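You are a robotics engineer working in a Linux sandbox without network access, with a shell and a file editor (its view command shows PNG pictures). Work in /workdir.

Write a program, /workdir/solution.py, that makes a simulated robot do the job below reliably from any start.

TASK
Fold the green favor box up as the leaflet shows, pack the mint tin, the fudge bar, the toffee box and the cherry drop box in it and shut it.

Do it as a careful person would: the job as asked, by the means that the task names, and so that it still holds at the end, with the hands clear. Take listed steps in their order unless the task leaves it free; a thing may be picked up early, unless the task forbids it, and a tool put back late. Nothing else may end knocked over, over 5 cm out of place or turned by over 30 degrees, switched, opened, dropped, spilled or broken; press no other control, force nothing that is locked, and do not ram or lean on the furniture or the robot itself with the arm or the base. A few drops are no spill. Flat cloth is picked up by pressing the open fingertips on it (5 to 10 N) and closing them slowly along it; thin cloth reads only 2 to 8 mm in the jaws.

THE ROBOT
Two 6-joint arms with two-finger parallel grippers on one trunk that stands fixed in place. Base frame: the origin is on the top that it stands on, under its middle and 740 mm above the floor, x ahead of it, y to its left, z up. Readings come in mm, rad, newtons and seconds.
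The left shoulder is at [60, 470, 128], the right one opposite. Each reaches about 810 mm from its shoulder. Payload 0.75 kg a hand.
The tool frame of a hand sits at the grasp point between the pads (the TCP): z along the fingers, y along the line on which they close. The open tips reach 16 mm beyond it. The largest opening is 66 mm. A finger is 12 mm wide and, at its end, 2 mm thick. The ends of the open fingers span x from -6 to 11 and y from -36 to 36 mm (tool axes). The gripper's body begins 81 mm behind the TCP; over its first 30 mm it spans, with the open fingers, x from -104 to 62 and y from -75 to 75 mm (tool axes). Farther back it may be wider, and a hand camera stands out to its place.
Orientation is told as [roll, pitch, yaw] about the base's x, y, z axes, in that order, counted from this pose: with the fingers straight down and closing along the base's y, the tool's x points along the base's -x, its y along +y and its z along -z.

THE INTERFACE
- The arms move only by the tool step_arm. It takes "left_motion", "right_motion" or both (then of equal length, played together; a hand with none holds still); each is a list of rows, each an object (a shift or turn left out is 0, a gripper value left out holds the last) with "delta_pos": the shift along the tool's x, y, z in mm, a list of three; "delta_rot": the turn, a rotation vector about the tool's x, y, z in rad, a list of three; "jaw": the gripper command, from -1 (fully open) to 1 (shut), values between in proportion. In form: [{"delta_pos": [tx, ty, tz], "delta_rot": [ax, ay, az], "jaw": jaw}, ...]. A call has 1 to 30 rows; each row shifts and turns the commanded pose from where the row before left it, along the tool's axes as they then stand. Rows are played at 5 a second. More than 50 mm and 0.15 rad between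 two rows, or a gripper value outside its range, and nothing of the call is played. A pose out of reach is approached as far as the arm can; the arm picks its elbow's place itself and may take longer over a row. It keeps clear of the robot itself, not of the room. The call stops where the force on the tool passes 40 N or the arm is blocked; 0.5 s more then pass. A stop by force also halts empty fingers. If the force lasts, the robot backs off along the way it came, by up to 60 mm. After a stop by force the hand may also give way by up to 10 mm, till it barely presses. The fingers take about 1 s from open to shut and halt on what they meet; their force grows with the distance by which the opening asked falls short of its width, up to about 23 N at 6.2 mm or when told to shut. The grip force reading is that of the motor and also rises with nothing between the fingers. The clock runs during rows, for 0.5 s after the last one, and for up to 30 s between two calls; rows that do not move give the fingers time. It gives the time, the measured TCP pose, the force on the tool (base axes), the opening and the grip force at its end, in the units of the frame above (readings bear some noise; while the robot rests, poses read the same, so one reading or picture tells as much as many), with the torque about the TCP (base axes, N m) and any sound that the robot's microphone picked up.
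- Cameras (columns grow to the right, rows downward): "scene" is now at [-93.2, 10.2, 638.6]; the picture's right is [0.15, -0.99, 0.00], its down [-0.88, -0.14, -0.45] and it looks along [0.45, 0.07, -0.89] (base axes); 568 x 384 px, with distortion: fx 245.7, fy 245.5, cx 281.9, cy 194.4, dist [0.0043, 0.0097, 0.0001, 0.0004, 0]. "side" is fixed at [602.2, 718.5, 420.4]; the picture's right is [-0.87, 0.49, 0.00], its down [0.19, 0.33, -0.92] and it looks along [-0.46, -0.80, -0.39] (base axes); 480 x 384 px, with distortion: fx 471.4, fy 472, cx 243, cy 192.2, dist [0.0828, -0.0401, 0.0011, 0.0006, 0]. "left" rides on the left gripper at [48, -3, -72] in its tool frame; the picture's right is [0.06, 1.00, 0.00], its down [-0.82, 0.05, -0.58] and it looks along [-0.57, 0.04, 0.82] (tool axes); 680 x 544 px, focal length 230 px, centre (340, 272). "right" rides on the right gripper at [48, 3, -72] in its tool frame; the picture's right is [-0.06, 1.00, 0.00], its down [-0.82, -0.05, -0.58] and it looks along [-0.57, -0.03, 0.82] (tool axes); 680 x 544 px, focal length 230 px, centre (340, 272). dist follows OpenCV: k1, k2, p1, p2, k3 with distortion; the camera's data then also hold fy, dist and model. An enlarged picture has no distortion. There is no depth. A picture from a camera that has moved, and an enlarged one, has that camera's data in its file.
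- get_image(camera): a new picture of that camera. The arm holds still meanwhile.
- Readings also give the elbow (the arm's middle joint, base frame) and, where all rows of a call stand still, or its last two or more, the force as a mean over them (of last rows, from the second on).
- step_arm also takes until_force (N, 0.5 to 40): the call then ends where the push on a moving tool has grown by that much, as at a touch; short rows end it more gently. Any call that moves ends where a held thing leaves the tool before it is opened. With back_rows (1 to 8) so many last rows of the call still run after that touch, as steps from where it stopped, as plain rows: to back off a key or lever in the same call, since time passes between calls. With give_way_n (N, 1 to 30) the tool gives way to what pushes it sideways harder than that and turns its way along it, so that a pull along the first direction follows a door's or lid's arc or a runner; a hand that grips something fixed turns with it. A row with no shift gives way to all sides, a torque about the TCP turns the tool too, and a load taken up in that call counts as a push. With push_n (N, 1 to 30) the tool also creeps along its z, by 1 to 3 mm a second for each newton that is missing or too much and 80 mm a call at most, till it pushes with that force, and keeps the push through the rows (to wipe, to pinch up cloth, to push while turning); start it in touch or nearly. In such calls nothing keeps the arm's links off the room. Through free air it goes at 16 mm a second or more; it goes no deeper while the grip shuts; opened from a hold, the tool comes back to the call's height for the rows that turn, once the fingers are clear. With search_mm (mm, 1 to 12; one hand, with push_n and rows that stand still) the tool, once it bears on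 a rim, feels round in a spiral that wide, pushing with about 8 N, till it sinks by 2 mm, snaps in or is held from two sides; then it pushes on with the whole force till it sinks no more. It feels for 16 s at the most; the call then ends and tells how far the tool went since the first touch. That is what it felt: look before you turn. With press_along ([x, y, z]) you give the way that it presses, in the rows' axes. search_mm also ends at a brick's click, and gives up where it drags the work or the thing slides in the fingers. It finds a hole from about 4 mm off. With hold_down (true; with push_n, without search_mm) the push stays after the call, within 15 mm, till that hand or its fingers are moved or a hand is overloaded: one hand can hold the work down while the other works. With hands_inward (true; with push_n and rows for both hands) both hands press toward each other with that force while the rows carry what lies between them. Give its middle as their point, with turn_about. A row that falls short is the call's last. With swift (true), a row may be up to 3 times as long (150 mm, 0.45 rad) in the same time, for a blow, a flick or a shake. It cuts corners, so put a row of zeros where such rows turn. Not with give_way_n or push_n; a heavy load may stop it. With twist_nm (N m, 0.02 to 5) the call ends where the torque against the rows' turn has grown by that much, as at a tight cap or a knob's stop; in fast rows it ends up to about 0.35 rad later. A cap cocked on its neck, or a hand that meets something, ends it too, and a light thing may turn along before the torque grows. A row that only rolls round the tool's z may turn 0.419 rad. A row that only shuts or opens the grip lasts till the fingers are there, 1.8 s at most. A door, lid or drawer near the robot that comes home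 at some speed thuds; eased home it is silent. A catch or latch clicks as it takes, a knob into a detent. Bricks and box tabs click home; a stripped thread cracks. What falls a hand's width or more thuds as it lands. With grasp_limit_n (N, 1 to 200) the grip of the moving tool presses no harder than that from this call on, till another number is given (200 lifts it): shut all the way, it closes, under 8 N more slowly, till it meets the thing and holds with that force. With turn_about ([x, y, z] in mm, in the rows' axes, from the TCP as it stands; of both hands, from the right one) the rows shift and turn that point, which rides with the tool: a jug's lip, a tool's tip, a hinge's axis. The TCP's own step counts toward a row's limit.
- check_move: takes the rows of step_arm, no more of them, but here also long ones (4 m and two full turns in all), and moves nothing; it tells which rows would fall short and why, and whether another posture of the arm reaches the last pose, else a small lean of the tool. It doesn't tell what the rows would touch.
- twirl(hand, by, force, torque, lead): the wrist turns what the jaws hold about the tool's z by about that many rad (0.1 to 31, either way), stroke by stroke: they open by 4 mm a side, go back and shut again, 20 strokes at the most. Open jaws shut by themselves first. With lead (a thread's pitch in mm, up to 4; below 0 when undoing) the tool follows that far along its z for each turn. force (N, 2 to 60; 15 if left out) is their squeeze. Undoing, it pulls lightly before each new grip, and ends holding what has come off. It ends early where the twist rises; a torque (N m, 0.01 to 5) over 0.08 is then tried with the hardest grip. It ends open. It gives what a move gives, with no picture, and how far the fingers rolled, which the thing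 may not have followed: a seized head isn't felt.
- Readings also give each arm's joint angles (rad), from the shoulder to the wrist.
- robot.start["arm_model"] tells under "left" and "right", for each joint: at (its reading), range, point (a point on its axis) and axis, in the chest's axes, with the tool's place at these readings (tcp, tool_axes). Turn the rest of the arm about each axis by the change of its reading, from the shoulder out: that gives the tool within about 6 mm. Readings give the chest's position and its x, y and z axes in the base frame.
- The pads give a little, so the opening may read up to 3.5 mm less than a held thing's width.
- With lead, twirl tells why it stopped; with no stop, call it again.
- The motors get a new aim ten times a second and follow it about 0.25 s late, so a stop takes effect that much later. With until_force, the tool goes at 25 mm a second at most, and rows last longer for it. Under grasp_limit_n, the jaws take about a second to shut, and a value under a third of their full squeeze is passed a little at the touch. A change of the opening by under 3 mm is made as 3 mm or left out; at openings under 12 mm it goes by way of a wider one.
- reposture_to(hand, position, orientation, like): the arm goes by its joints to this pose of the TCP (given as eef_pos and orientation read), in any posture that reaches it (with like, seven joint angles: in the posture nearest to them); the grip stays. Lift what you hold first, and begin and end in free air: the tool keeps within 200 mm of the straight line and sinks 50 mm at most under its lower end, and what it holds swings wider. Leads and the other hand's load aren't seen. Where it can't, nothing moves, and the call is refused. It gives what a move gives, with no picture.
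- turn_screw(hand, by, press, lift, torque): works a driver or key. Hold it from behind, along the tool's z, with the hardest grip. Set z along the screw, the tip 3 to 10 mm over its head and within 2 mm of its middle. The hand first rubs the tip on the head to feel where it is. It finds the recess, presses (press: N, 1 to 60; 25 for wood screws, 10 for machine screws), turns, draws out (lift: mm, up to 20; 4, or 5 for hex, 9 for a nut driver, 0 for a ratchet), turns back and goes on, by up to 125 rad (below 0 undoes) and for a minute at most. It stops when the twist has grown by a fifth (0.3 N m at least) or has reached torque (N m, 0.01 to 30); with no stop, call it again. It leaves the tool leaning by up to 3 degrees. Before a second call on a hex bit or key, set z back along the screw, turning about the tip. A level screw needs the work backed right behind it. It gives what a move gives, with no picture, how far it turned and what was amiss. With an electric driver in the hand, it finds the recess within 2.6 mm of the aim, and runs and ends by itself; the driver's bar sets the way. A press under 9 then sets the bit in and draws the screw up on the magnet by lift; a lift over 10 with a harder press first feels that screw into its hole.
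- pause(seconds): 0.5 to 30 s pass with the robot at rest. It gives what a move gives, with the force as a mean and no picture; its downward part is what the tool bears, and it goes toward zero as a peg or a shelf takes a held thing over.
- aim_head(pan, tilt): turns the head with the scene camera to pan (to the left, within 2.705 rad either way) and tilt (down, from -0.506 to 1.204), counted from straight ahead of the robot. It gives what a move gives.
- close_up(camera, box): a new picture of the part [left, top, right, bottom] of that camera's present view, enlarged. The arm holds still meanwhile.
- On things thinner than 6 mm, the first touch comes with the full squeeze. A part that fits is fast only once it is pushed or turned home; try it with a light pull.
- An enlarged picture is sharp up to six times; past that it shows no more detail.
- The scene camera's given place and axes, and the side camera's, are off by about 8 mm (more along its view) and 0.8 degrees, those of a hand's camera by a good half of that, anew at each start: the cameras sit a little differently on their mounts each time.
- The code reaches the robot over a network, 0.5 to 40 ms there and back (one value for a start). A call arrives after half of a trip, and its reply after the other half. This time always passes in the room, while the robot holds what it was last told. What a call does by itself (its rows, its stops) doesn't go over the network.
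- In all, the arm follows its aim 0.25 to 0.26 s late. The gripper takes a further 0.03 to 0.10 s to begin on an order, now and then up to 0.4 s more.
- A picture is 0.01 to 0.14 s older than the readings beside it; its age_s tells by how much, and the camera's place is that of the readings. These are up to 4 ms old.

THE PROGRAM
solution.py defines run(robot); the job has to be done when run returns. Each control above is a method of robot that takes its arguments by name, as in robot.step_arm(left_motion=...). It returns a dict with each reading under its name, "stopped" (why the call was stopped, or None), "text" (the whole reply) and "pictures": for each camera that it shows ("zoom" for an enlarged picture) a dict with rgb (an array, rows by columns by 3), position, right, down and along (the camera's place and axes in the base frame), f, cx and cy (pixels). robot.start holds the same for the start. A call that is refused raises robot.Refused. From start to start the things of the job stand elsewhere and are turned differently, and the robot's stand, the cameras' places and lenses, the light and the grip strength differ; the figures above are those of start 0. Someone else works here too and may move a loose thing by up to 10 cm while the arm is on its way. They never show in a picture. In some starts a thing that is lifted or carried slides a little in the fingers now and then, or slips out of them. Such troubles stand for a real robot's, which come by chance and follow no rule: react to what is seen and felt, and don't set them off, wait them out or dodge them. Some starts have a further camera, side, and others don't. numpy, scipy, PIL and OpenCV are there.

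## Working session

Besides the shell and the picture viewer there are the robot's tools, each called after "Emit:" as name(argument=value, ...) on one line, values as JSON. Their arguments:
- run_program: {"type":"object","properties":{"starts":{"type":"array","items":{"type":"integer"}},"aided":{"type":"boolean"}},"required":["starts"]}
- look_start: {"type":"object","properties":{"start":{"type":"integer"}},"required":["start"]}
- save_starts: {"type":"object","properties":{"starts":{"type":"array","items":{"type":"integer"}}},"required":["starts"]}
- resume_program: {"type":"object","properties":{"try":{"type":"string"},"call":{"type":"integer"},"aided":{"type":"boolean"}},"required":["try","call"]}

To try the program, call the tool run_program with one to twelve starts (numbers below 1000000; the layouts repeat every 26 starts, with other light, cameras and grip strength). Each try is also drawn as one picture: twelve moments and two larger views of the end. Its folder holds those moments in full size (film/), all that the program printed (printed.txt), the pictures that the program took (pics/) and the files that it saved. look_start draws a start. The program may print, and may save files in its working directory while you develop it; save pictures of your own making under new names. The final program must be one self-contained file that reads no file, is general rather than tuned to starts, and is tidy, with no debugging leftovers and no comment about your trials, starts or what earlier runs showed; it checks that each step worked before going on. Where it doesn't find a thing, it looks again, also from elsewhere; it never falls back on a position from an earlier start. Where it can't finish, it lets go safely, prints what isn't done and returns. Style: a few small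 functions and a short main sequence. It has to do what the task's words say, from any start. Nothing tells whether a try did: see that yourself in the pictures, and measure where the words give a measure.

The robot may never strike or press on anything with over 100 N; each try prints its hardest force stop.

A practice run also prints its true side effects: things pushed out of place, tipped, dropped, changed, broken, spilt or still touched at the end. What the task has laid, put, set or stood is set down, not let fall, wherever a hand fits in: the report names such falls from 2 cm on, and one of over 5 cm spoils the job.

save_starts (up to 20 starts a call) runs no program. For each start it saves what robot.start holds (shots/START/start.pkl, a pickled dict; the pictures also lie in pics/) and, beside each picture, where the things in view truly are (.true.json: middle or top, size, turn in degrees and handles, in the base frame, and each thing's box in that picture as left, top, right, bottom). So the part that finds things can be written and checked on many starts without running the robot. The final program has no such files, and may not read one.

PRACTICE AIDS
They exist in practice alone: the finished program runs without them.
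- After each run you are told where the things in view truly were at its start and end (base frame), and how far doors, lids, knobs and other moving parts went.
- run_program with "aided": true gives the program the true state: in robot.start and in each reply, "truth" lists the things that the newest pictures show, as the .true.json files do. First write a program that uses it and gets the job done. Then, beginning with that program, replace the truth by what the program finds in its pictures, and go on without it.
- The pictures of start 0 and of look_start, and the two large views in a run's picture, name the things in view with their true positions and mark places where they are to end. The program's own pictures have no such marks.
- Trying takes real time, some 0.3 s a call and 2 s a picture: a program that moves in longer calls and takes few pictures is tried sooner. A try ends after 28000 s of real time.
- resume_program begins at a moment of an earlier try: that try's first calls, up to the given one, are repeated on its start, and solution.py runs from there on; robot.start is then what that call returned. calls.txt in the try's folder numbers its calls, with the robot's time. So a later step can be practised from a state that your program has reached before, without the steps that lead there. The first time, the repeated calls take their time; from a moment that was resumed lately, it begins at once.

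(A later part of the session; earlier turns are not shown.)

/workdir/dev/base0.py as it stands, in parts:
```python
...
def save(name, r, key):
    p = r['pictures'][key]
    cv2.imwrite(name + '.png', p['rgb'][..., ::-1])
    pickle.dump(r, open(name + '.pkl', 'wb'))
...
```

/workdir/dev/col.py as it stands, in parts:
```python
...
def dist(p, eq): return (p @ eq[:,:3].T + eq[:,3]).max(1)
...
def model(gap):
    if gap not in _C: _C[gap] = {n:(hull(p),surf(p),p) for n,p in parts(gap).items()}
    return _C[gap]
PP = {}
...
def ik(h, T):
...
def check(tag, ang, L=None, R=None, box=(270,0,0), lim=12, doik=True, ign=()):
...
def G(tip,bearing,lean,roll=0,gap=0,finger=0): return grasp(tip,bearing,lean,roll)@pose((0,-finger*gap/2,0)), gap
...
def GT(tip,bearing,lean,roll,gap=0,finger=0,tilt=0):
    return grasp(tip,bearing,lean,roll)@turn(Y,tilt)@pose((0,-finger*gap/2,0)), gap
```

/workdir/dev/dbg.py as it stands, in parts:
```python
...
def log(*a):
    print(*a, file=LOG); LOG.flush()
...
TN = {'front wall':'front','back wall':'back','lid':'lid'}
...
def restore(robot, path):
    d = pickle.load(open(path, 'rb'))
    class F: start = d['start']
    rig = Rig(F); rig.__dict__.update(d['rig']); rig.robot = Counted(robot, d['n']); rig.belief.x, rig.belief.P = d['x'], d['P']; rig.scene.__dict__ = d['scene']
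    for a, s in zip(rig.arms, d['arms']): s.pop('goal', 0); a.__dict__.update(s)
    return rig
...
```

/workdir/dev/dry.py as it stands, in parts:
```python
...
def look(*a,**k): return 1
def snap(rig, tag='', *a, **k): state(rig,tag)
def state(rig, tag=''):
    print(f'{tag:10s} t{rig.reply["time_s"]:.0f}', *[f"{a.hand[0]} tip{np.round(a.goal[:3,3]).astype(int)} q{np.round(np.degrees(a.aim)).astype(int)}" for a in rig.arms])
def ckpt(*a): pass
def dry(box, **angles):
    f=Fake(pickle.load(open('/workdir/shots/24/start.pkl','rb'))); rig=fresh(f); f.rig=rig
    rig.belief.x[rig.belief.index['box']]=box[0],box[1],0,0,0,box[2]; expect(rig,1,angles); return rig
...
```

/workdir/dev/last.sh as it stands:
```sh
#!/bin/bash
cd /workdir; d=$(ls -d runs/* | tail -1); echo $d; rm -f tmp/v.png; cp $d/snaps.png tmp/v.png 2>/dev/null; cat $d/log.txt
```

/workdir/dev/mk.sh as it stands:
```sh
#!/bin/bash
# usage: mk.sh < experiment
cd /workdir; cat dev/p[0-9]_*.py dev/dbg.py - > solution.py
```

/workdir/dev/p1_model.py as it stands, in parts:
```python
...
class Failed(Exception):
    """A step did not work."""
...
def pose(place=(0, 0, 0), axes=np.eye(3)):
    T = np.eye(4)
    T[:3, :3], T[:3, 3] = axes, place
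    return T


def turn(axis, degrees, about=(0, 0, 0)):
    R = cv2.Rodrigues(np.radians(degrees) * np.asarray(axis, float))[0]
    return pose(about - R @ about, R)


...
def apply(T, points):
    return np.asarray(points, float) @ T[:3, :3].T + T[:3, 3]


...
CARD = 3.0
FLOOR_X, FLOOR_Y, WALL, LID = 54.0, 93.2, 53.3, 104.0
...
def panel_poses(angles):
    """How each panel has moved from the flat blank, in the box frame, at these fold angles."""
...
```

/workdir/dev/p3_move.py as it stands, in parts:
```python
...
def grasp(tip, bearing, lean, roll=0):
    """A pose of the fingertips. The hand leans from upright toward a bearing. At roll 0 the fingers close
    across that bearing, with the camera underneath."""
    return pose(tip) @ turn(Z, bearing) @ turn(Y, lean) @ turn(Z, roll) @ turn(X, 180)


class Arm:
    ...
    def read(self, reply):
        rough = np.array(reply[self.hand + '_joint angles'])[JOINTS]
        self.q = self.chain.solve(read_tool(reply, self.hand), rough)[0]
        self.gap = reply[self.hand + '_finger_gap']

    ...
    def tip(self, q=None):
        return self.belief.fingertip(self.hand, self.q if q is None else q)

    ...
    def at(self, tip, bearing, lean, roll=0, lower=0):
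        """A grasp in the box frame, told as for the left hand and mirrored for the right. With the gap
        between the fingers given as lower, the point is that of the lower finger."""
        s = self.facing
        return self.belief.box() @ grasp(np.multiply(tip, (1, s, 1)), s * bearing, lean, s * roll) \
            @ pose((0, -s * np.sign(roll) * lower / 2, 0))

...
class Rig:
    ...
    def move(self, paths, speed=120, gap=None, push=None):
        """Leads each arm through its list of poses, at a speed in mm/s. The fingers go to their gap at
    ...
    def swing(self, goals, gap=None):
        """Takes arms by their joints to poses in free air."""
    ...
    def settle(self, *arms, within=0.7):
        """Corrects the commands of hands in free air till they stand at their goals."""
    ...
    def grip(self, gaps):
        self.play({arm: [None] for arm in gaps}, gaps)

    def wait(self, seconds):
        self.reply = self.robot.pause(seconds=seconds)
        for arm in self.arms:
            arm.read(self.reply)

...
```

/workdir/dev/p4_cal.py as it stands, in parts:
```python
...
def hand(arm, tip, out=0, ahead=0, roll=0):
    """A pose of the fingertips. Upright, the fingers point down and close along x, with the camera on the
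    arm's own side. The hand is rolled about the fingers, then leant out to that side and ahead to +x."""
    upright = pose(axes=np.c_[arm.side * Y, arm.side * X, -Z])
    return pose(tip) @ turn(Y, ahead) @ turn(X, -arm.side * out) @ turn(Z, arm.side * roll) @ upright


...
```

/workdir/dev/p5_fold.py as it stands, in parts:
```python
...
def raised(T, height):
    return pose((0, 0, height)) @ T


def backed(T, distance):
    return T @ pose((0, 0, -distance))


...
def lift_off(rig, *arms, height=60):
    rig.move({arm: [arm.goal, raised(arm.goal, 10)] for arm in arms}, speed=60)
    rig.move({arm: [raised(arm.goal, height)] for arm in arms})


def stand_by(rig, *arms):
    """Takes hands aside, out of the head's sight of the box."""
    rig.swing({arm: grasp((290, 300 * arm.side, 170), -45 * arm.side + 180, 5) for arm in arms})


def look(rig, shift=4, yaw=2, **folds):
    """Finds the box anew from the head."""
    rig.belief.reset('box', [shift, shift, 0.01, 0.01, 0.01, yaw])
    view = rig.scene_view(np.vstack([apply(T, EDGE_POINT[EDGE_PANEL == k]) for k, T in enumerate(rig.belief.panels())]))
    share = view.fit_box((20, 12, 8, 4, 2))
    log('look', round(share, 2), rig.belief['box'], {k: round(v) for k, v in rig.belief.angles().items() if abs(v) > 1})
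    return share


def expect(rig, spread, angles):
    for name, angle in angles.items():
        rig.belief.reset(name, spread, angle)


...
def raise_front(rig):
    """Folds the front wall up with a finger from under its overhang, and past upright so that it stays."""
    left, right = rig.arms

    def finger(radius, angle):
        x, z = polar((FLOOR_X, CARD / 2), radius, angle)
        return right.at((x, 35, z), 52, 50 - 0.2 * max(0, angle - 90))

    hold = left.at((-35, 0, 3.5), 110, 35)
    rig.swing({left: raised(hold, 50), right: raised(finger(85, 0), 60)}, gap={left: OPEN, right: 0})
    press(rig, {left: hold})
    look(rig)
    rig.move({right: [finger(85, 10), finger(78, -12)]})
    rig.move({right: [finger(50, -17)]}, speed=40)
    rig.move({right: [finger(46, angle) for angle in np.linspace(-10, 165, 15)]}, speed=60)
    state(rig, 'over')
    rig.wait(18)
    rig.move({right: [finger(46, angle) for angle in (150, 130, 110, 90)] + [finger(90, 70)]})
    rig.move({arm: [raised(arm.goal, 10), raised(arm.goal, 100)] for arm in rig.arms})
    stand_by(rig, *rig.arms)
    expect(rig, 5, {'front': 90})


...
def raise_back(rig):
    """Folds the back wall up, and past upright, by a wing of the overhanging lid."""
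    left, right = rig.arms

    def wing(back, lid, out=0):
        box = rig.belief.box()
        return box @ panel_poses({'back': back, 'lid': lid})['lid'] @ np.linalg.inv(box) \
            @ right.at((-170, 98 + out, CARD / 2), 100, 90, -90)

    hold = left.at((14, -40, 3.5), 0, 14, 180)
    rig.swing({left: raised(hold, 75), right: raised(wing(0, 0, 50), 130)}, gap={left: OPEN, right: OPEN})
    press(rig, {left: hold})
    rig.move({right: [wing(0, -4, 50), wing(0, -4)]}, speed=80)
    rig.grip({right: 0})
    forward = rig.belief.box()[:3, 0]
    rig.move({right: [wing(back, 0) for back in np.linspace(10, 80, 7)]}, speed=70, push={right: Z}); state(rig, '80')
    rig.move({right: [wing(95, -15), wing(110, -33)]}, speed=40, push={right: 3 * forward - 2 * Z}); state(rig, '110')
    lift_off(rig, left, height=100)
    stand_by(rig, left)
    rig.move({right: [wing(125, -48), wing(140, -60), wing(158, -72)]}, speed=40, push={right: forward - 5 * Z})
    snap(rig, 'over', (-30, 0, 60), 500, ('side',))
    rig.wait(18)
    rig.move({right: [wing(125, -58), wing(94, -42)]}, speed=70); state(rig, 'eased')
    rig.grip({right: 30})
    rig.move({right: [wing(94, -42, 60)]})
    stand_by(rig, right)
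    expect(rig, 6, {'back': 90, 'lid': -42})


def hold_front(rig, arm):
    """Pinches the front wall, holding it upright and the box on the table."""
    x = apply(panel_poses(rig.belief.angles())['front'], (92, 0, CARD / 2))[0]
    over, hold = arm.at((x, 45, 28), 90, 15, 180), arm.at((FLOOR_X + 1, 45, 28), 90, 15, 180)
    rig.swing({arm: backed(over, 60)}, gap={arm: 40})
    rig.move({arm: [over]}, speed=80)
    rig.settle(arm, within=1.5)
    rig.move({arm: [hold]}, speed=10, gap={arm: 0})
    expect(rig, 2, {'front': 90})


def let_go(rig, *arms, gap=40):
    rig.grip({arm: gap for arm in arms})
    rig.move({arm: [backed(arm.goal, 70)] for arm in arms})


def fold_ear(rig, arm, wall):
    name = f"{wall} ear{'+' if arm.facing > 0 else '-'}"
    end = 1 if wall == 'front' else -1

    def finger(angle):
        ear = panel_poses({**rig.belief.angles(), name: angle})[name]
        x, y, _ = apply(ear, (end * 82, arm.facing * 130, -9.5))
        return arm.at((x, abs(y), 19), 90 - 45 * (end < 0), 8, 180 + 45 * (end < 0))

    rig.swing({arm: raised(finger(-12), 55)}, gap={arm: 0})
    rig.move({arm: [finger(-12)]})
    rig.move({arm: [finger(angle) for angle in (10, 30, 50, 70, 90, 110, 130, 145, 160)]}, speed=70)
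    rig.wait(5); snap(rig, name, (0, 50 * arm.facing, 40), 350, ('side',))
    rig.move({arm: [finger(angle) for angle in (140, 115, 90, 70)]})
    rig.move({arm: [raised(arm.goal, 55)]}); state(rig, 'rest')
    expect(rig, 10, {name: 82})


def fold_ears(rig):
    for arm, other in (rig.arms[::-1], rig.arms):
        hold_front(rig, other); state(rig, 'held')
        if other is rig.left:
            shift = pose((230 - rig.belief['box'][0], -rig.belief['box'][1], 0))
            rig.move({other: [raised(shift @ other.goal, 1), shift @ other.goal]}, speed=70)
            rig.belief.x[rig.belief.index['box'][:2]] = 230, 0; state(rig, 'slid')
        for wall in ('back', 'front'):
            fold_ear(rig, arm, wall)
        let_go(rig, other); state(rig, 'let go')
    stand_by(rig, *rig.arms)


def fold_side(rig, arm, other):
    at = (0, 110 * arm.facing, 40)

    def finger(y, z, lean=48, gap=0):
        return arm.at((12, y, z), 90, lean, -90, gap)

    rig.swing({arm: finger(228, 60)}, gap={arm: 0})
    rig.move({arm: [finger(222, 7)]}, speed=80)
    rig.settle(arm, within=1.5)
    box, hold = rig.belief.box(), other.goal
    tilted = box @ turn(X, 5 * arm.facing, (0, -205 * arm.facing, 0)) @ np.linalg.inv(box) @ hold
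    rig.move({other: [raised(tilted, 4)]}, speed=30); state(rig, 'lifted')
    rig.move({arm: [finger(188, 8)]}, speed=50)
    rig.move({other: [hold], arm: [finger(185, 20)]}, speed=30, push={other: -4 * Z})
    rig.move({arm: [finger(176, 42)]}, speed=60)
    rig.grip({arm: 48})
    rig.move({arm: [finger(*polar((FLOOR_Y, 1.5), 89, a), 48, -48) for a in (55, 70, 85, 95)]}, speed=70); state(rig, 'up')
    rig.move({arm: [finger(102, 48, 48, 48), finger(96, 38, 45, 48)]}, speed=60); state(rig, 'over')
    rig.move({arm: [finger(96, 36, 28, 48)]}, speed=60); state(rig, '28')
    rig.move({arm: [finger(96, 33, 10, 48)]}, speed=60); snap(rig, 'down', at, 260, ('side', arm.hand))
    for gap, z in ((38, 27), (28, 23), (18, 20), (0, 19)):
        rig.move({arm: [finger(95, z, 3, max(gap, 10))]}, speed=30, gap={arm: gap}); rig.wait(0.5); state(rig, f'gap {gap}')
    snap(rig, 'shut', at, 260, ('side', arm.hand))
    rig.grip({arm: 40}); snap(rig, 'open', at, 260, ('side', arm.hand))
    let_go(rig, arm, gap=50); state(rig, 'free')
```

View /workdir/tmp/v.png

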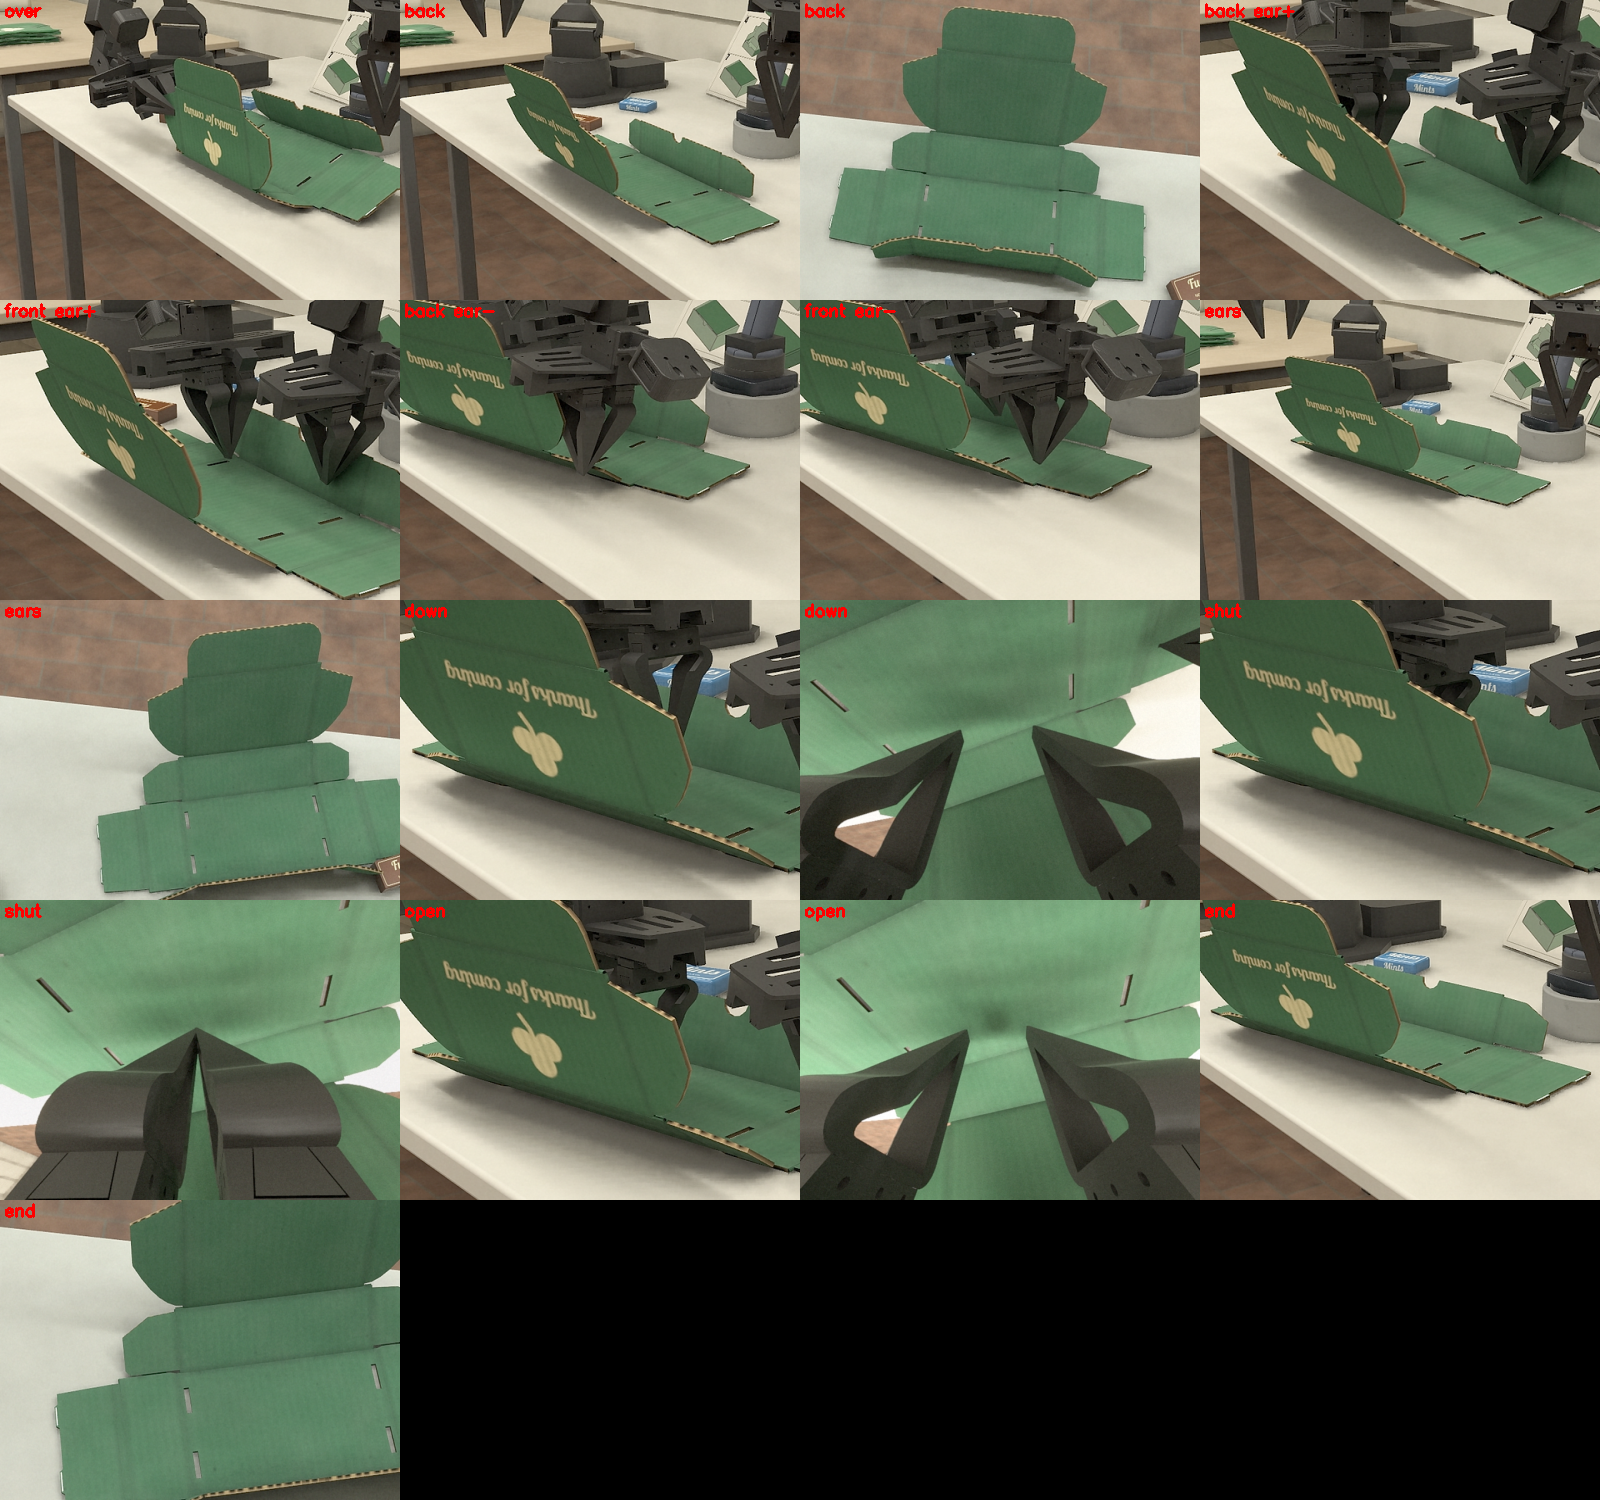

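```bash
cd /workdir; python - <<'EOF'
s=open('dev/p5_fold.py').read()
a=s.index("    lift_off(rig, left, height=100)\n    stand_by(rig, left)\n"); b=s.index("def hold_front")
s=s[:a]+'''    rig.move({right: [wing(123, -48), wing(137, -64)]}, speed=40, push={right: 2.5 * forward - 6 * Z}); state(rig, 'over')
    rig.wait(18)
    rig.move({right: [wing(110, -50), wing(84, -38)]}, speed=70)
    rig.grip({right: 30})
    rig.move({right: [wing(84, -38, 60)]})
    lift_off(rig, left, height=100)
    stand_by(rig, left, right)
    expect(rig, 6, {'back': 78, 'lid': -36})


def hold_back(rig, arm):
    """Pinches a back ear, holding the back wall upright and the box on the table."""
    def ear(back):
        box = rig.belief.box()
        return box @ turn(Y, back - 90, (-FLOOR_X, 0, CARD / 2)) @ np.linalg.inv(box) \\
            @ arm.at((-27, 90, 21), 90, 8, 90) @ turn(Y, 20)

    leaning = ear(rig.belief['back'][0])
    rig.swing({arm: backed(leaning, 65)}, gap={arm: 50})
    rig.move({arm: [leaning]}, speed=80)
    rig.settle(arm, within=1.5)
    rig.grip({arm: 0}); state(rig, 'ear')
    rig.move({arm: [ear(92)]}, speed=30, push={arm: -4 * Z}); state(rig, 'upright')
    expect(rig, 2, {'back': 91})


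'''+s[b:]
s=s.replace("push={other: -4 * Z})\n    rig.move({arm: [finger(176","push={other: -7 * Z})\n    rig.move({arm: [finger(176")
s=s.replace("snap(rig, 'down', at, 260, ('side', arm.hand))","state(rig, 'down')")
open('dev/p5_fold.py','w').write(s)
s=open('dev/dbg.py').read()
a=s.index("def state(rig"); b=s.index("def snap(")
s=s[:a]+'''LAST = {}
def state(rig, tag=''):
    B = np.linalg.inv(rig.belief.box()); I = lambda v: ','.join(str(int(round(x))) for x in v)
    arms = [f"{a.hand[0].upper()} {I((B @ a.tip())[:3, 3])} e{I(B[:3,:3] @ (a.tip() - a.goal)[:3, 3])} F{I(rig.reply[a.hand + '_force'])} g{a.gap:.0f}" for a in rig.arms if a.tip()[2, 3] < 160]
    now = truth_now(rig.robot.last); new = {k: v for k, v in now.items() if np.abs(np.subtract(LAST.get(k, 0), v)).max() > 1.4}; LAST.update(new)
    log(f'{tag:8s}', *arms, '|', *[f'{k}={I(np.atleast_1d(v))}' for k, v in new.items()])
def truth_now(reply):
    out = {}
    for t in reply.get('truth') or []:
        n = t['name'][len('green favor box '):]
        if t['name'] == 'green favor box': out['box'] = (*t['centre'], t['yaw'] - 90, t['tilt'])
        elif 'now' in t: out[TN.get(n, n)] = t['now']
        elif not t['name'].startswith('green') and 'yaw' in t: out[t['name'][:5]] = (*t['centre'], t['yaw'])
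    return out
'''+s[b:]
open('dev/dbg.py','w').write(s)
EOF
cat > tmp/e.py <<'EOF'
def experiment(robot):
    rig = restore(robot, '/workdir/runs/020_start24/ck_ears.pkl'); L, R = rig.arms
    expect(rig, 1, {'front': 76, 'back': 70}); rig.belief.x[rig.belief.index['box']] = 221, 2, 0, 0, 0, -179.5
    hold_front(rig, R); hold_back(rig, L); let_go(rig, R); stand_by(rig, R); snap(rig, 'held', (0, 0, 30), 350)
    fold_side(rig, R, L); let_go(rig, L); stand_by(rig, L, R); snap(rig, 'end', (0, 0, 30), 350); ckpt(rig, 'side')
EOF
dev/mk.sh < tmp/e.py; python dev/dry.py <<'EOF'
rig=dry((221,2,-179.5), front=76, back=70); L,R=rig.arms
stand_by(rig,L,R); hold_front(rig, R); hold_back(rig, L)
EOF
cat > tmp/c.py <<'EOF'
exec(open('/workdir/dev/col.py').read())
ears={'front ear+':90,'front ear-':90,'back ear+':90,'back ear-':90}
box=(221,0,180); A={**ears,'front':90,'back':91,'lid':-30}
check('both',A,L=GT((-27,-90,21),-90,8,-90,3,0,20),R=G((55,45,28),90,15,180,3),box=box,lim=14,ign=('ear',))
EOF
python tmp/c.py
```

```text
ear        t18 l tip[256  92  29] q[  61   16  105    4   52 -118] r tip[166 -43  28] q[ 74  15 109   6  42 159]
upright    t20 l tip[247  92  20] q[ 74  14 115 -30  41 -84] r tip[166 -43  28] q[ 74  15 109   6  42 159]
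both L:q[ 73.  14. 113. -26.  42. -88.] r382 | R:q[ 74.  14. 110.   6.  42. 160.] r399 f+/front:-1 f+u/front:12 f-/front:1 f-u/front:12 | hands 34 rail-cam
```

Emit:
resume_program(try="020_start24", call=149, aided=true)

```text
start 24: the program ran to its end; ended at 324 s after 49 calls; force stops 0; side effects: none; picture: runs/027_start24/film.png
truly, at the start (base frame, mm): green favor box middle [223.0, -11.0, 2.0], turned 93.0 degrees; mint tin middle [26.0, -306.0, 9.0], turned 116.0 degrees; green favor box inside top [219.0, -11.0, 3.0], turned 93.0 degrees; fudge bar middle [167.0, -274.0, 9.0], turned -66.0 degrees; toffee box middle [62.0, 231.0, 9.0], turned -8.0 degrees; cherry drop box middle [72.0, 339.0, 9.0], turned 111.0 degrees; green favor box left front ear middle [308.0, -120.0, 2.0], turned to -0.0 degrees (shut 90.0, open 0.0); green favor box right front ear middle [296.0, 107.0, 2.0], turned to -0.0 degrees (shut 90.0, open 0.0); green favor box left outer wall middle [230.0, -131.0, 2.0], turned to -0.0 degrees (shut 90.0, open 0.0); green favor box left wall top middle [231.0, -161.0, 2.0], turned to 0.0 degrees (shut 90.0, open 0.0); green favor box left inner wall middle [233.0, -190.0, 2.0], turned to 0.0 degrees (shut 90.0, open 0.0); green favor box right outer wall middle [216.0, 109.0, 2.0], turned to -0.0 degrees (shut 90.0, open 0.0); green favor box right wall top middle [215.0, 139.0, 2.0], turned to 0.0 degrees (shut 90.0, open 0.0); green favor box front wall middle [303.0, -7.0, 2.0], turned to 0.0 degrees (shut 90.0, open 0.0); green favor box right inner wall middle [213.0, 168.0, 2.0], turned to 0.0 degrees (shut 90.0, open 0.0); green favor box left back ear middle [150.0, -129.0, 2.0], turned to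 0.0 degrees (shut 90.0, open 0.0)
truly, at the end (base frame, mm): green favor box middle [222.0, 3.0, 2.0], turned -87.0 degrees; mint tin middle [26.0, -306.0, 9.0], turned 116.0 degrees; green favor box inside top [226.0, 3.0, 3.0], turned -87.0 degrees; fudge bar middle [167.0, -274.0, 9.0], turned -66.0 degrees; toffee box middle [62.0, 249.0, 9.0], turned 19.0 degrees; cherry drop box middle [72.0, 339.0, 9.0], turned 111.0 degrees; green favor box left lid wing middle [320.0, 110.0, 90.0], turned to -1.3 degrees (shut 90.0, open 0.0); green favor box left inner wall middle [212.0, 182.0, 4.0], turned to 1.3 degrees (shut 90.0, open 0.0); green favor box right lid wing middle [331.0, -92.0, 90.0], turned to -1.5 degrees (shut 90.0, open 0.0); green favor box right wall top middle [229.0, -123.0, 46.0], turned to 39.1 degrees (shut 90.0, open 0.0); green favor box right inner wall middle [227.0, -100.0, 62.0], turned to 61.3 degrees (shut 90.0, open 0.0); green favor box left wall top middle [214.0, 153.0, 2.0], turned to 1.2 degrees (shut 90.0, open 0.0); green favor box left back ear middle [253.0, 101.0, 31.0], turned to 75.5 degrees (shut 90.0, open 0.0); green favor box right outer wall middle [228.0, -107.0, 22.0], turned to 51.3 degrees (shut 90.0, open 0.0); green favor box right back ear middle [263.0, -85.0, 31.0], turned to 89.2 degrees (shut 90.0, open 0.0); green favor box left outer wall middle [215.0, 123.0, 2.0], turned to 0.7 degrees (shut 90.0, open 0.0)
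truly, parts that move: green favor box left front ear turns from 90 (shut) to 0 (open) degrees: -0 at the start, -0 to 67.9 on the way, 67.9 at the end; green favor box right front ear turns from 90 (shut) to 0 (open) degrees: -0 at the start, -0 to 90.8 on the way, 87 at the end; green favor box left outer wall turns from 90 (shut) to 0 (open) degrees: -0 at the start, -0 to 7.8 on the way, 0.7 at the end; green favor box left wall top turns from 90 (shut) to 0 (open) degrees: 0 at the start, 0 to 1.9 on the way, 1.2 at the end; green favor box left inner wall turns from 90 (shut) to 0 (open) degrees: 0 at the start, 0 to 1.5 on the way, 1.3 at the end; green favor box right outer wall turns from 90 (shut) to 0 (open) degrees: -0 at the start, -0 to 90.5 on the way, 51.3 at the end; green favor box right wall top turns from 90 (shut) to 0 (open) degrees: 0 at the start, 0 to 69.3 on the way, 39.1 at the end; green favor box front wall turns from 90 (shut) to 0 (open) degrees: 0 at the start, 0 to 89.4 on the way, 81.6 at the end
```

```bash
cd /workdir; dev/last.sh | cut -c1-250
```

```text
runs/027_start24
ear      L -34,-91,27 e1,-2,-2 F0,-6,0 g3 R 52,44,29 e-3,-1,1 F0,-2,1 g2 | box=221,6,2,-178,0 mint =26,-306,9,116 fudge=167,-274,9,-66 toffe=62,249,9,19 cherr=72,339,9,111 back ear-=90 front ear+=89 front=89 front ear-=68 back=70
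upright  L -25,-93,18 e1,-3,-2 F0,-2,9 g3 R 52,43,29 e-3,-2,1 F0,-3,2 g2 | back ear+=89
held     L -25,-93,18 e1,-3,-2 F0,0,10 g2 | box=221,5,12,-177,7 back ear-=88 outer-=7 back=92 front=82 lid=-32
lifted   L -28,-96,31 e-2,-3,-3 F1,-7,1 g2 R 12,221,7 e0,-1,0 F0,0,-6 g0 | box=226,6,33,-176,12 top-=2 back=90
up       L -26,-93,18 e0,-3,-2 F-1,6,8 g2 R 11,101,73 e-1,0,1 F-2,-6,1 g48 | box=222,6,13,-178,7 top+=4 outer+=88 inner+=2
over     L -26,-93,18 e0,-3,-3 F-1,5,8 g2 R 9,79,59 e-3,0,4 F-3,-8,4 g48 | box=218,8,9,-180,4 top+=64 back ear-=91 outer+=90 inner+=9 front ear+=91 outer-=5 back ear+=91
28       L -26,-93,17 e0,-3,-3 F0,4,6 g3 R 10,74,51 e-2,-1,4 F-2,-8,3 g48 | box=218,9,3,-180,1 top+=68 inner+=19 outer-=2
down     L -27,-93,18 e0,-3,-2 F0,6,10 g3 R 9,71,42 e-3,-1,5 F-2,-8,4 g48 | inner+=42
gap 38   L -27,-93,18 e0,-3,-2 F0,4,8 g3 R 10,73,32 e-2,-3,4 F-2,-6,2 g39 | inner+=67
gap 28   L -27,-92,18 e0,-2,-2 F-1,4,8 g3 R 10,79,25 e-2,-2,1 F2,8,1 g28 | inner+=89
gap 18   L -27,-92,18 e0,-2,-2 F-1,3,8 g3 R 10,84,21 e-2,-2,1 F2,9,0 g18 | inner+=104
gap 0    L -25,-91,18 e1,-1,-2 F-2,0,6 g3 R 11,86,21 e-1,-4,2 F4,12,0 g9 | box=217,6,3,-179,1 inner+=111
shut     L -25,-91,18 e1,-1,-2 F-2,0,6 g3 R 11,86,21 e-1,-4,2 F4,12,0 g9 |
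open     L -25,-91,18 e1,-1,-2 F-1,2,8 g3 R 11,89,20 e-1,-1,1 F2,8,0 g40 | outer+=89 inner+=99 top+=63 front ear+=89
free     L -25,-91,18 e1,-1,-2 F-2,1,8 g2 R 11,94,91 e-1,0,2 F1,0,-4 g50 | box=221,3,12,-177,7 back ear-=88 inner+=63 outer-=7 top+=40 front ear+=87 outer+=53
end      | box=222,3,2,-177,0 wing+=-2 inner+=61 back ear-=76 outer+=51 outer-=1
CKPT side call 198 t 323.9
```

View /workdir/tmp/v.png

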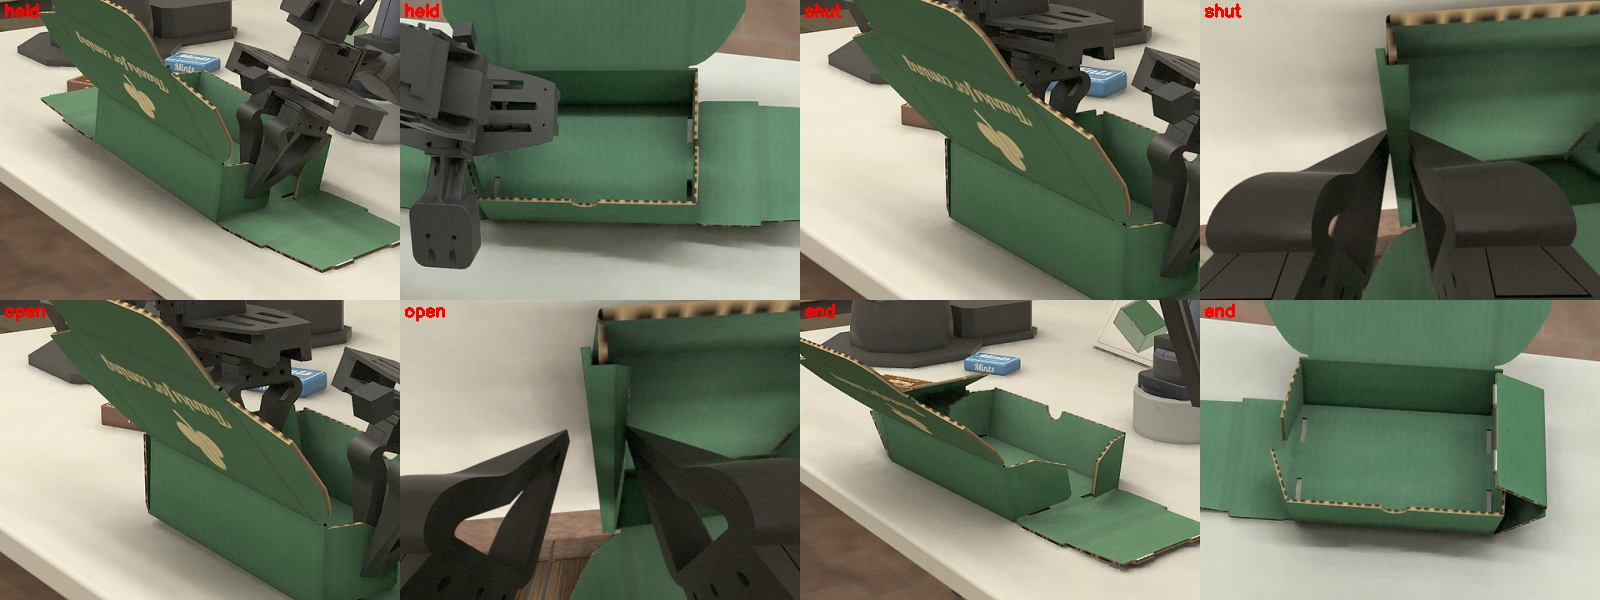

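```bash
cd /workdir; python - <<'EOF'
s=open('dev/p5_fold.py').read()
s=s.replace("arm.at((-27, 90, 21), 90, 8, 90)","arm.at((-27, 90, 21), 90, 0, 90)")
s=s.replace("""    rig.swing({arm: raised(finger(-12), 55)}, gap={arm: 0})
    rig.move({arm: [finger(-12)]})
    rig.move({arm: [finger(angle) for angle in (10, 30, 50, 70, 90, 110, 130, 145, 160)]}, speed=70)
    rig.wait(5); snap(rig, name, (0, 50 * arm.facing, 40), 350, ('side',))
""","""    start = rig.belief[name][0] - 14
    rig.swing({arm: raised(finger(start), 55)}, gap={arm: 0})
    rig.move({arm: [finger(start)]})
    rig.move({arm: [finger(angle) for angle in np.linspace(start, 160, 10)[1:]]}, speed=70)
    rig.wait(5); state(rig, name)
""")
s=s.replace("""    return share


def expect""","""    if share < 0.35:
        raise Failed('the box is not as expected')
    return share


def expect""")
s=s.replace("""    expect(rig, 5, {'front': 90})""","""    expect(rig, 5, {'front': 90, 'front ear+': -14, 'front ear-': -14})""")
s=s.replace("""        let_go(rig, other); state(rig, 'let go')
    stand_by(rig, *rig.arms)
""","""        if other is rig.left:
            let_go(rig, other); state(rig, 'let go')
""")
open('dev/p5_fold.py','w').write(s)
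EOF
cat > tmp/e.py <<'EOF'
def experiment(robot):
    rig = restore(robot, '/workdir/runs/026_start24/ck_turned.pkl'); L, R = rig.arms
    expect(rig, 5, {'front': 90, 'front ear+': -14, 'front ear-': -14})
    raise_back(rig); look(rig, 8, 4); snap(rig, 'back', (-30, 0, 60), 500); ckpt(rig, 'back')
    fold_ears(rig); ckpt(rig, 'ears')
    hold_back(rig, L); let_go(rig, R); stand_by(rig, R); snap(rig, 'held', (0, 0, 30), 350); ckpt(rig, 'held')
    fold_side(rig, R, L); let_go(rig, L); stand_by(rig, L, R); snap(rig, 'end', (0, 0, 30), 350); ckpt(rig, 'side')
EOF
dev/mk.sh < tmp/e.py
```

```text
(no output)
```

Emit:
resume_program(try="026_start24", call=57, aided=true)

```text
start 24: the program ran to its end; ended at 174 s after 28 calls; force stops 1, the hardest at 42 N; side effects: favour box front is still touched; favour box right dust is still touched; favour box right back ear is still touched; picture: runs/028_start24/film.png
truly, at the start (base frame, mm): green favor box middle [223.0, -11.0, 2.0], turned 93.0 degrees; mint tin middle [26.0, -306.0, 9.0], turned 116.0 degrees; green favor box inside top [219.0, -11.0, 3.0], turned 93.0 degrees; fudge bar middle [167.0, -274.0, 9.0], turned -66.0 degrees; toffee box middle [62.0, 231.0, 9.0], turned -8.0 degrees; cherry drop box middle [72.0, 339.0, 9.0], turned 111.0 degrees; green favor box left front ear middle [308.0, -120.0, 2.0], turned to -0.0 degrees (shut 90.0, open 0.0); green favor box right front ear middle [296.0, 107.0, 2.0], turned to -0.0 degrees (shut 90.0, open 0.0); green favor box left outer wall middle [230.0, -131.0, 2.0], turned to -0.0 degrees (shut 90.0, open 0.0); green favor box left wall top middle [231.0, -161.0, 2.0], turned to 0.0 degrees (shut 90.0, open 0.0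); green favor box left inner wall middle [233.0, -190.0, 2.0], turned to 0.0 degrees (shut 90.0, open 0.0); green favor box right outer wall middle [216.0, 109.0, 2.0], turned to -0.0 degrees (shut 90.0, open 0.0); green favor box right wall top middle [215.0, 139.0, 2.0], turned to 0.0 degrees (shut 90.0, open 0.0); green favor box front wall middle [303.0, -7.0, 2.0], turned to 0.0 degrees (shut 90.0, open 0.0); green favor box right inner wall middle [213.0, 168.0, 2.0], turned to 0.0 degrees (shut 90.0, open 0.0); green favor box left back ear middle [150.0, -129.0, 2.0], turned to 0.0 degrees (shut 90.0, open 0.0)
truly, at the end (base frame, mm): green favor box middle [227.0, 13.0, 2.0], turned -89.0 degrees; mint tin middle [26.0, -306.0, 9.0], turned 116.0 degrees; green favor box inside top [231.0, 13.0, 4.0], turned -89.0 degrees; fudge bar middle [167.0, -274.0, 9.0], turned -66.0 degrees; toffee box middle [63.0, 251.0, 9.0], turned 23.0 degrees; cherry drop box middle [72.0, 339.0, 9.0], turned 111.0 degrees; green favor box right back ear middle [269.0, -97.0, 26.0], turned to 27.0 degrees (shut 90.0, open 0.0); green favor box front wall middle [173.0, 12.0, 29.0], turned to 90.8 degrees (shut 90.0, open 0.0); green favor box right wall top middle [230.0, -137.0, 2.0], turned to 1.7 degrees (shut 90.0, open 0.0); green favor box right outer wall middle [229.0, -107.0, 2.0], turned to -1.9 degrees (shut 90.0, open 0.0); green favor box left front ear middle [165.0, 125.0, 27.0], turned to -14.1 degrees (shut 90.0, open 0.0); green favor box right inner wall middle [230.0, -166.0, 2.0], turned to -0.0 degrees (shut 90.0, open 0.0); green favor box right lid wing middle [303.0, -86.0, 101.0], turned to -2.3 degrees (shut 90.0, open 0.0); green favor box left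 outer wall middle [224.0, 133.0, 2.0], turned to 1.0 degrees (shut 90.0, open 0.0); green favor box right front ear middle [170.0, -100.0, 28.0], turned to -14.1 degrees (shut 90.0, open 0.0); green favor box back wall middle [277.0, 14.0, 29.0], turned to 98.3 degrees (shut 90.0, open 0.0)
truly, parts that move: green favor box left front ear turns from 90 (shut) to 0 (open) degrees: -0 at the start, -30.7 to -0 on the way, -14.1 at the end; green favor box right front ear turns from 90 (shut) to 0 (open) degrees: -0 at the start, -30.7 to -0 on the way, -14.1 at the end; green favor box left outer wall turns from 90 (shut) to 0 (open) degrees: -0 at the start, -0 to 1 on the way, 1 at the end; green favor box left wall top turns from 90 (shut) to 0 (open) degrees: 0 at the start, 0 to 0 on the way, -0 at the end; green favor box left inner wall turns from 90 (shut) to 0 (open) degrees: 0 at the start, 0 to 0 on the way, -0 at the end; green favor box right outer wall turns from 90 (shut) to 0 (open) degrees: -0 at the start, -2 to 0.2 on the way, -1.9 at the end; green favor box right wall top turns from 90 (shut) to 0 (open) degrees: 0 at the start, 0 to 1.9 on the way, 1.7 at the end; green favor box front wall turns from 90 (shut) to 0 (open) degrees: 0 at the start, 0 to 147.5 on the way, 90.8 at the end
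```

```bash
cd /workdir; dev/last.sh | cut -c1-250
```

```text
runs/028_start24
80       L 15,41,4 e1,1,1 F2,-6,16 g65 R -74,96,116 e0,-2,0 F8,8,-6 g2 | box=262,4,2,-181,0 mint =26,-306,9,116 fudge=167,-274,9,-66 toffe=63,251,9,23 cherr=72,339,9,111 wing+=-2 front=87 front ear+=-14 back=75 lid=5
110      L 15,41,4 e1,1,1 F2,-7,16 g65 R -50,95,118 e0,-3,6 F13,6,1 g3 | back=95 lid=-10
over     L 15,41,4 e1,1,1 F1,-6,16 g65 R -30,94,100 e3,-4,2 F3,-2,14 g2 | back=135 lid=-62
look 0.72 [ 263.2    1.4    0.     0.     0.  -182.3] {'front': 86, 'back': 78, 'lid': -30, 'front ear+': -14, 'front ear-': -14}
back     | front ear-=-14
CKPT back call 76 t 154.5
held     L 55,-42,30 e0,3,2 F-4,6,0 g2 | front=90 back=78 lid=-34
slid     L 52,-45,29 e-3,0,1 F4,-4,11 g2 | box=231,4,2,-181,0
STOP stopped in row 8 (right hand): the force on the tool passed its limit at 42 N (the readings are from after the stop); the commanded pose is now the measured one
~~~~~~~^^^^^
  File "solution.py", line 837, in fold_ears
    fold_ear(rig, arm, wall)
    ~~~~~~~~^^^^^^^^^^^^^^^^
  File "solution.py", line 822, in fold_ear
    rig.move({arm: [finger(angle) for angle in np.linspace(start, 160, 10)[1:]]}, speed=70)
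    ~~~~~~~~^^^^^^^^^^^^^^^^^^^^^^^^^^^^^^^^^^^^^^^^^^^^^^^^^^^^^^^^^^^^^^^^^^^^^^^^^^^^^^^
  File "solution.py", line 555, in move
    self.play({arm: plan[1:] for arm, plan in plans.items()}, gap)
    ~~~~~~~~~^^^^^^^^^^^^^^^^^^^^^^^^^^^^^^^^^^^^^^^^^^^^^^^^^^^^^
  File "solution.py", line 959, in play
    _play(self, rows, gap)
    ~~~~~^^^^^^^^^^^^^^^^^
  File "solution.py", line 537, in play
    raise Failed('a move was stopped: ' + stop)
<run_path>.Failed: a move was stopped: stopped in row 8 (right hand): the force on the tool passed its limit at 42 N (the readings are from after the stop); the commanded pose is now the measured one
```

View /workdir/tmp/v.png

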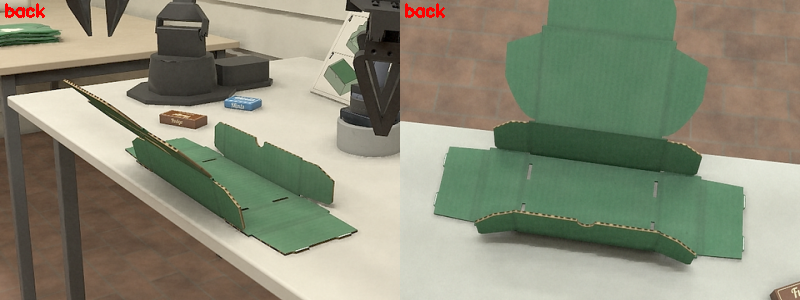

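```bash
cd /workdir; ls runs/028_start24/film; python -c "
from PIL import Image
im=Image.open('runs/028_start24/film.png'); print(im.size); w,h=im.size; im.crop((0,int(h*0.55),w,h)).save('tmp/v.png')"
cat > tmp/c.py <<'EOF'
exec(open('/workdir/dev/col.py').read())
box=(230,0,180)
for back,lid in ((78,-34),(88,-34)):
 for ang in (-14,5,25,45,65,90):
  A={'front':90,'back':78,'lid':lid,'back ear+':ang}
  x,y,_=apply(panel_poses(A)['back ear+'],(-82,130,-9.5)); A['back']=back
  check(f'{back} {ang} {x:.0f},{y:.0f}',A,R=G((x,y,19),45,8,225),box=box,lim=14,doik=False)
EOF
python tmp/c.py
```

```text
00_22s.png
01_33s.png
02_41s.png
03_69s.png
04_82s.png
05_88s.png
06_102s.png
07_108s.png
08_121s.png
09_155s.png
10_163s.png
11_174s.png
(1280, 1000)
78 -14 -80,126 R: f+/wing+:-1 f+u/wing+:-9 f-/back ear+:-8 f-u/wing+:6 rail/wing+:6 cam/wing+:9
78 5 -67,131 R: f+/wing+:1 f+u/wing+:-0 f-/back ear+:-7 rail/wing+:8
78 25 -53,131 R: f+/back ear+:-0 f+u/wing+:8 f-/back ear+:-7 rail/wing+:9
78 45 -40,126 R: f+/back ear+:-1 f+u/wing+:14 f-/back ear+:-7 rail/wing+:14
78 65 -29,117 R: f+/back ear+:-1 f-/back ear+:-5
78 90 -21,101 R: f+/back ear+:-0 f-/back ear+:0
88 -14 -80,126 R: f+/wing+:3 f+u/wing+:-14 f-/back ear+:-3 f-u/wing+:-2 rail/wing+:-6 motor/wing+:14 cam/wing+:-3
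88 5 -67,131 R: f+/wing+:3 f+u/wing+:-9 f-/back ear+:-4 f-u/wing+:8 rail/wing+:-4 cam/wing+:5
88 25 -53,131 R: f+/wing+:3 f+u/wing+:-0 f-/back ear+:-4 rail/wing+:-2 cam/wing+:12
88 45 -40,126 R: f+/back ear+:3 f+u/wing+:6 f-/back ear+:-3 rail/wing+:-2
88 65 -29,117 R: f+/back ear+:2 f+u/wing+:12 f-/back ear+:-2 rail/wing+:4
88 90 -21,101 R: f+/back ear+:-0 f-/back ear+:0 rail/wing+:9
```

View /workdir/tmp/v.png

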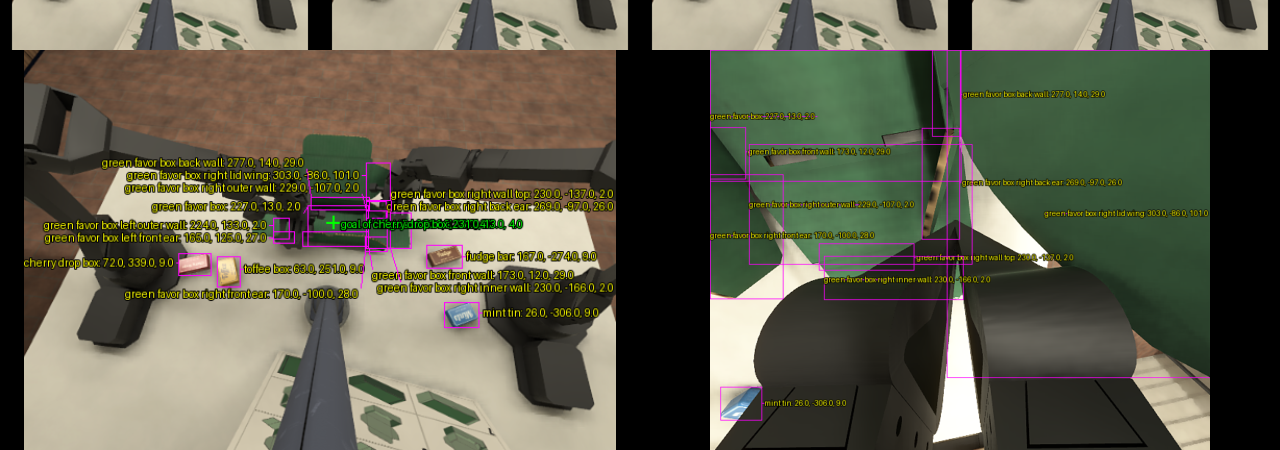

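```bash
cd /workdir; cat > tmp/c.py <<'EOF'
exec(open('/workdir/dev/col.py').read())
box=pose((230,0,0))@turn(Z,180)
def lean(tip,lx,ly,yaw):
    # upright: closing along x, camera inward
    return pose(tip)@turn((-ly,lx,0),1)@turn(Z,yaw)@grasp((0,0,0),90,0,180)
def clear(T,pts,names=None):
    I=np.linalg.inv(T); P=apply(I,pts); return min((dist(P,eq).min()-1.5,n) for n,(eq,_,_) in model(0).items())
H=G((55,-45,28),-90,15,180,3)[0]; HP=np.vstack([apply(H,sf) for _,sf,_ in model(3).values()])[::3]
for ang in (-16,10,40,70,100,130,160):
    A={'front':90,'back':80,'lid':-34,'back ear+':ang}
    x,y,_=apply(panel_poses(A)['back ear+'],(-76,129,-6)); z=17
    obst=[]
    for b in (74,90):
        ps=panel_poses({**A,'back':b}); obst+=[apply(ps[n],PP[n][::2]) for n in ('wing+','lid','back')]
    obst=np.vstack(obst); ear=apply(panel_poses(A)['back ear+'],PP['back ear+']); ear=ear[ear[:,2]>30]
    res=[]
    for lx in (0,10,20):
      for ly in (10,20,30,40):
        for yaw in (-20,0,20):
          T=lean((x,y,z),lx,ly,yaw); c=clear(T,obst); e=clear(T,ear)[0]; h=clear(T,HP)[0]
          q,m,marg,_=ik('right',box@T)
          res.append((round(min(c[0],18)+min(e,0)*0.5),round(c[0]),c[1],round(e),round(h),lx,ly,yaw,np.degrees(q[3:]).round().astype(int).tolist()))
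    res=[r for r in res if r[-1][1]>20 and abs(r[-1][2])<168]
    print(ang,round(x),round(y)); [print('   ',r) for r in sorted(res,reverse=True)[:4]]
EOF
python tmp/c.py
```

```text
-16 -76 125
    (13, 15, 'f+u', -5, 132, 10, 40, 20, [86, 21, 35])
    (8, 10, 'cam', -4, 133, 0, 40, 20, [69, 32, 51])
    (7, 9, 'cam', -4, 111, 10, 40, 0, [87, 21, 54])
    (1, 3, 'cam', -5, 130, 0, 30, 20, [43, 32, 79])
10 -58 130
    (15, 19, 'cam', -5, 131, 0, 40, 20, [72, 31, 50])
    (8, 10, 'cam', -6, 107, 0, 40, 0, [72, 31, 69])
    (6, 8, 'cam', -5, 105, 0, 40, -20, [72, 31, 89])
    (4, 8, 'f+u', -7, 128, 0, 30, 20, [44, 31, 79])
40 -39 125
    (18, 19, 'rail', 0, 121, 0, 40, 20, [75, 29, 49])
    (18, 19, 'cam', -1, 103, 0, 40, 0, [75, 28, 69])
    (13, 17, 'f+', -6, 67, 20, 10, -20, [-26, 34, -164])
    (12, 17, 'rail', -8, 94, 20, 10, 20, [-26, 34, 155])
70 -24 110
    (18, 25, 'rail', -1, 89, 20, 20, 20, [-29, 21, 161])
    (18, 18, 'f+', 3, 92, 0, 40, 0, [77, 26, 70])
    (16, 21, 'f-', -3, 65, 20, 20, -20, [-30, 21, -157])
    (15, 22, 'rail', -6, 75, 20, 10, 20, [-26, 35, 159])
100 -19 91
    (18, 22, 'f+', 1, 51, 20, 20, -20, [-30, 23, -155])
    (18, 22, 'f+', -1, 42, 20, 10, -20, [-26, 37, -159])
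    (18, 21, 'rail', 0, 69, 20, 20, 20, [-30, 23, 164])
    (16, 23, 'rail', -3, 55, 20, 10, 20, [-26, 37, 160])
130 -24 71
    (18, 18, 'f+', 2, 42, 20, 20, -20, [-29, 24, -157])
    (17, 17, 'f+u', 2, 53, 20, 20, 20, [-28, 24, 163])
    (17, 17, 'f+', 1, 31, 20, 10, -20, [-25, 39, -160])
    (15, 15, 'f+u', 0, 38, 20, 10, 20, [-25, 39, 159])
160 -38 56
    (6, 6, 'f+', 1, 43, 20, 20, -20, [-26, 25, -160])
    (6, 6, 'f+', 1, 30, 20, 10, -20, [-24, 40, -163])
    (4, 4, 'f+', 4, 29, 20, 10, 20, [-24, 40, 157])
    (3, 3, 'f+', 4, 45, 20, 20, 20, [-26, 25, 159])
```

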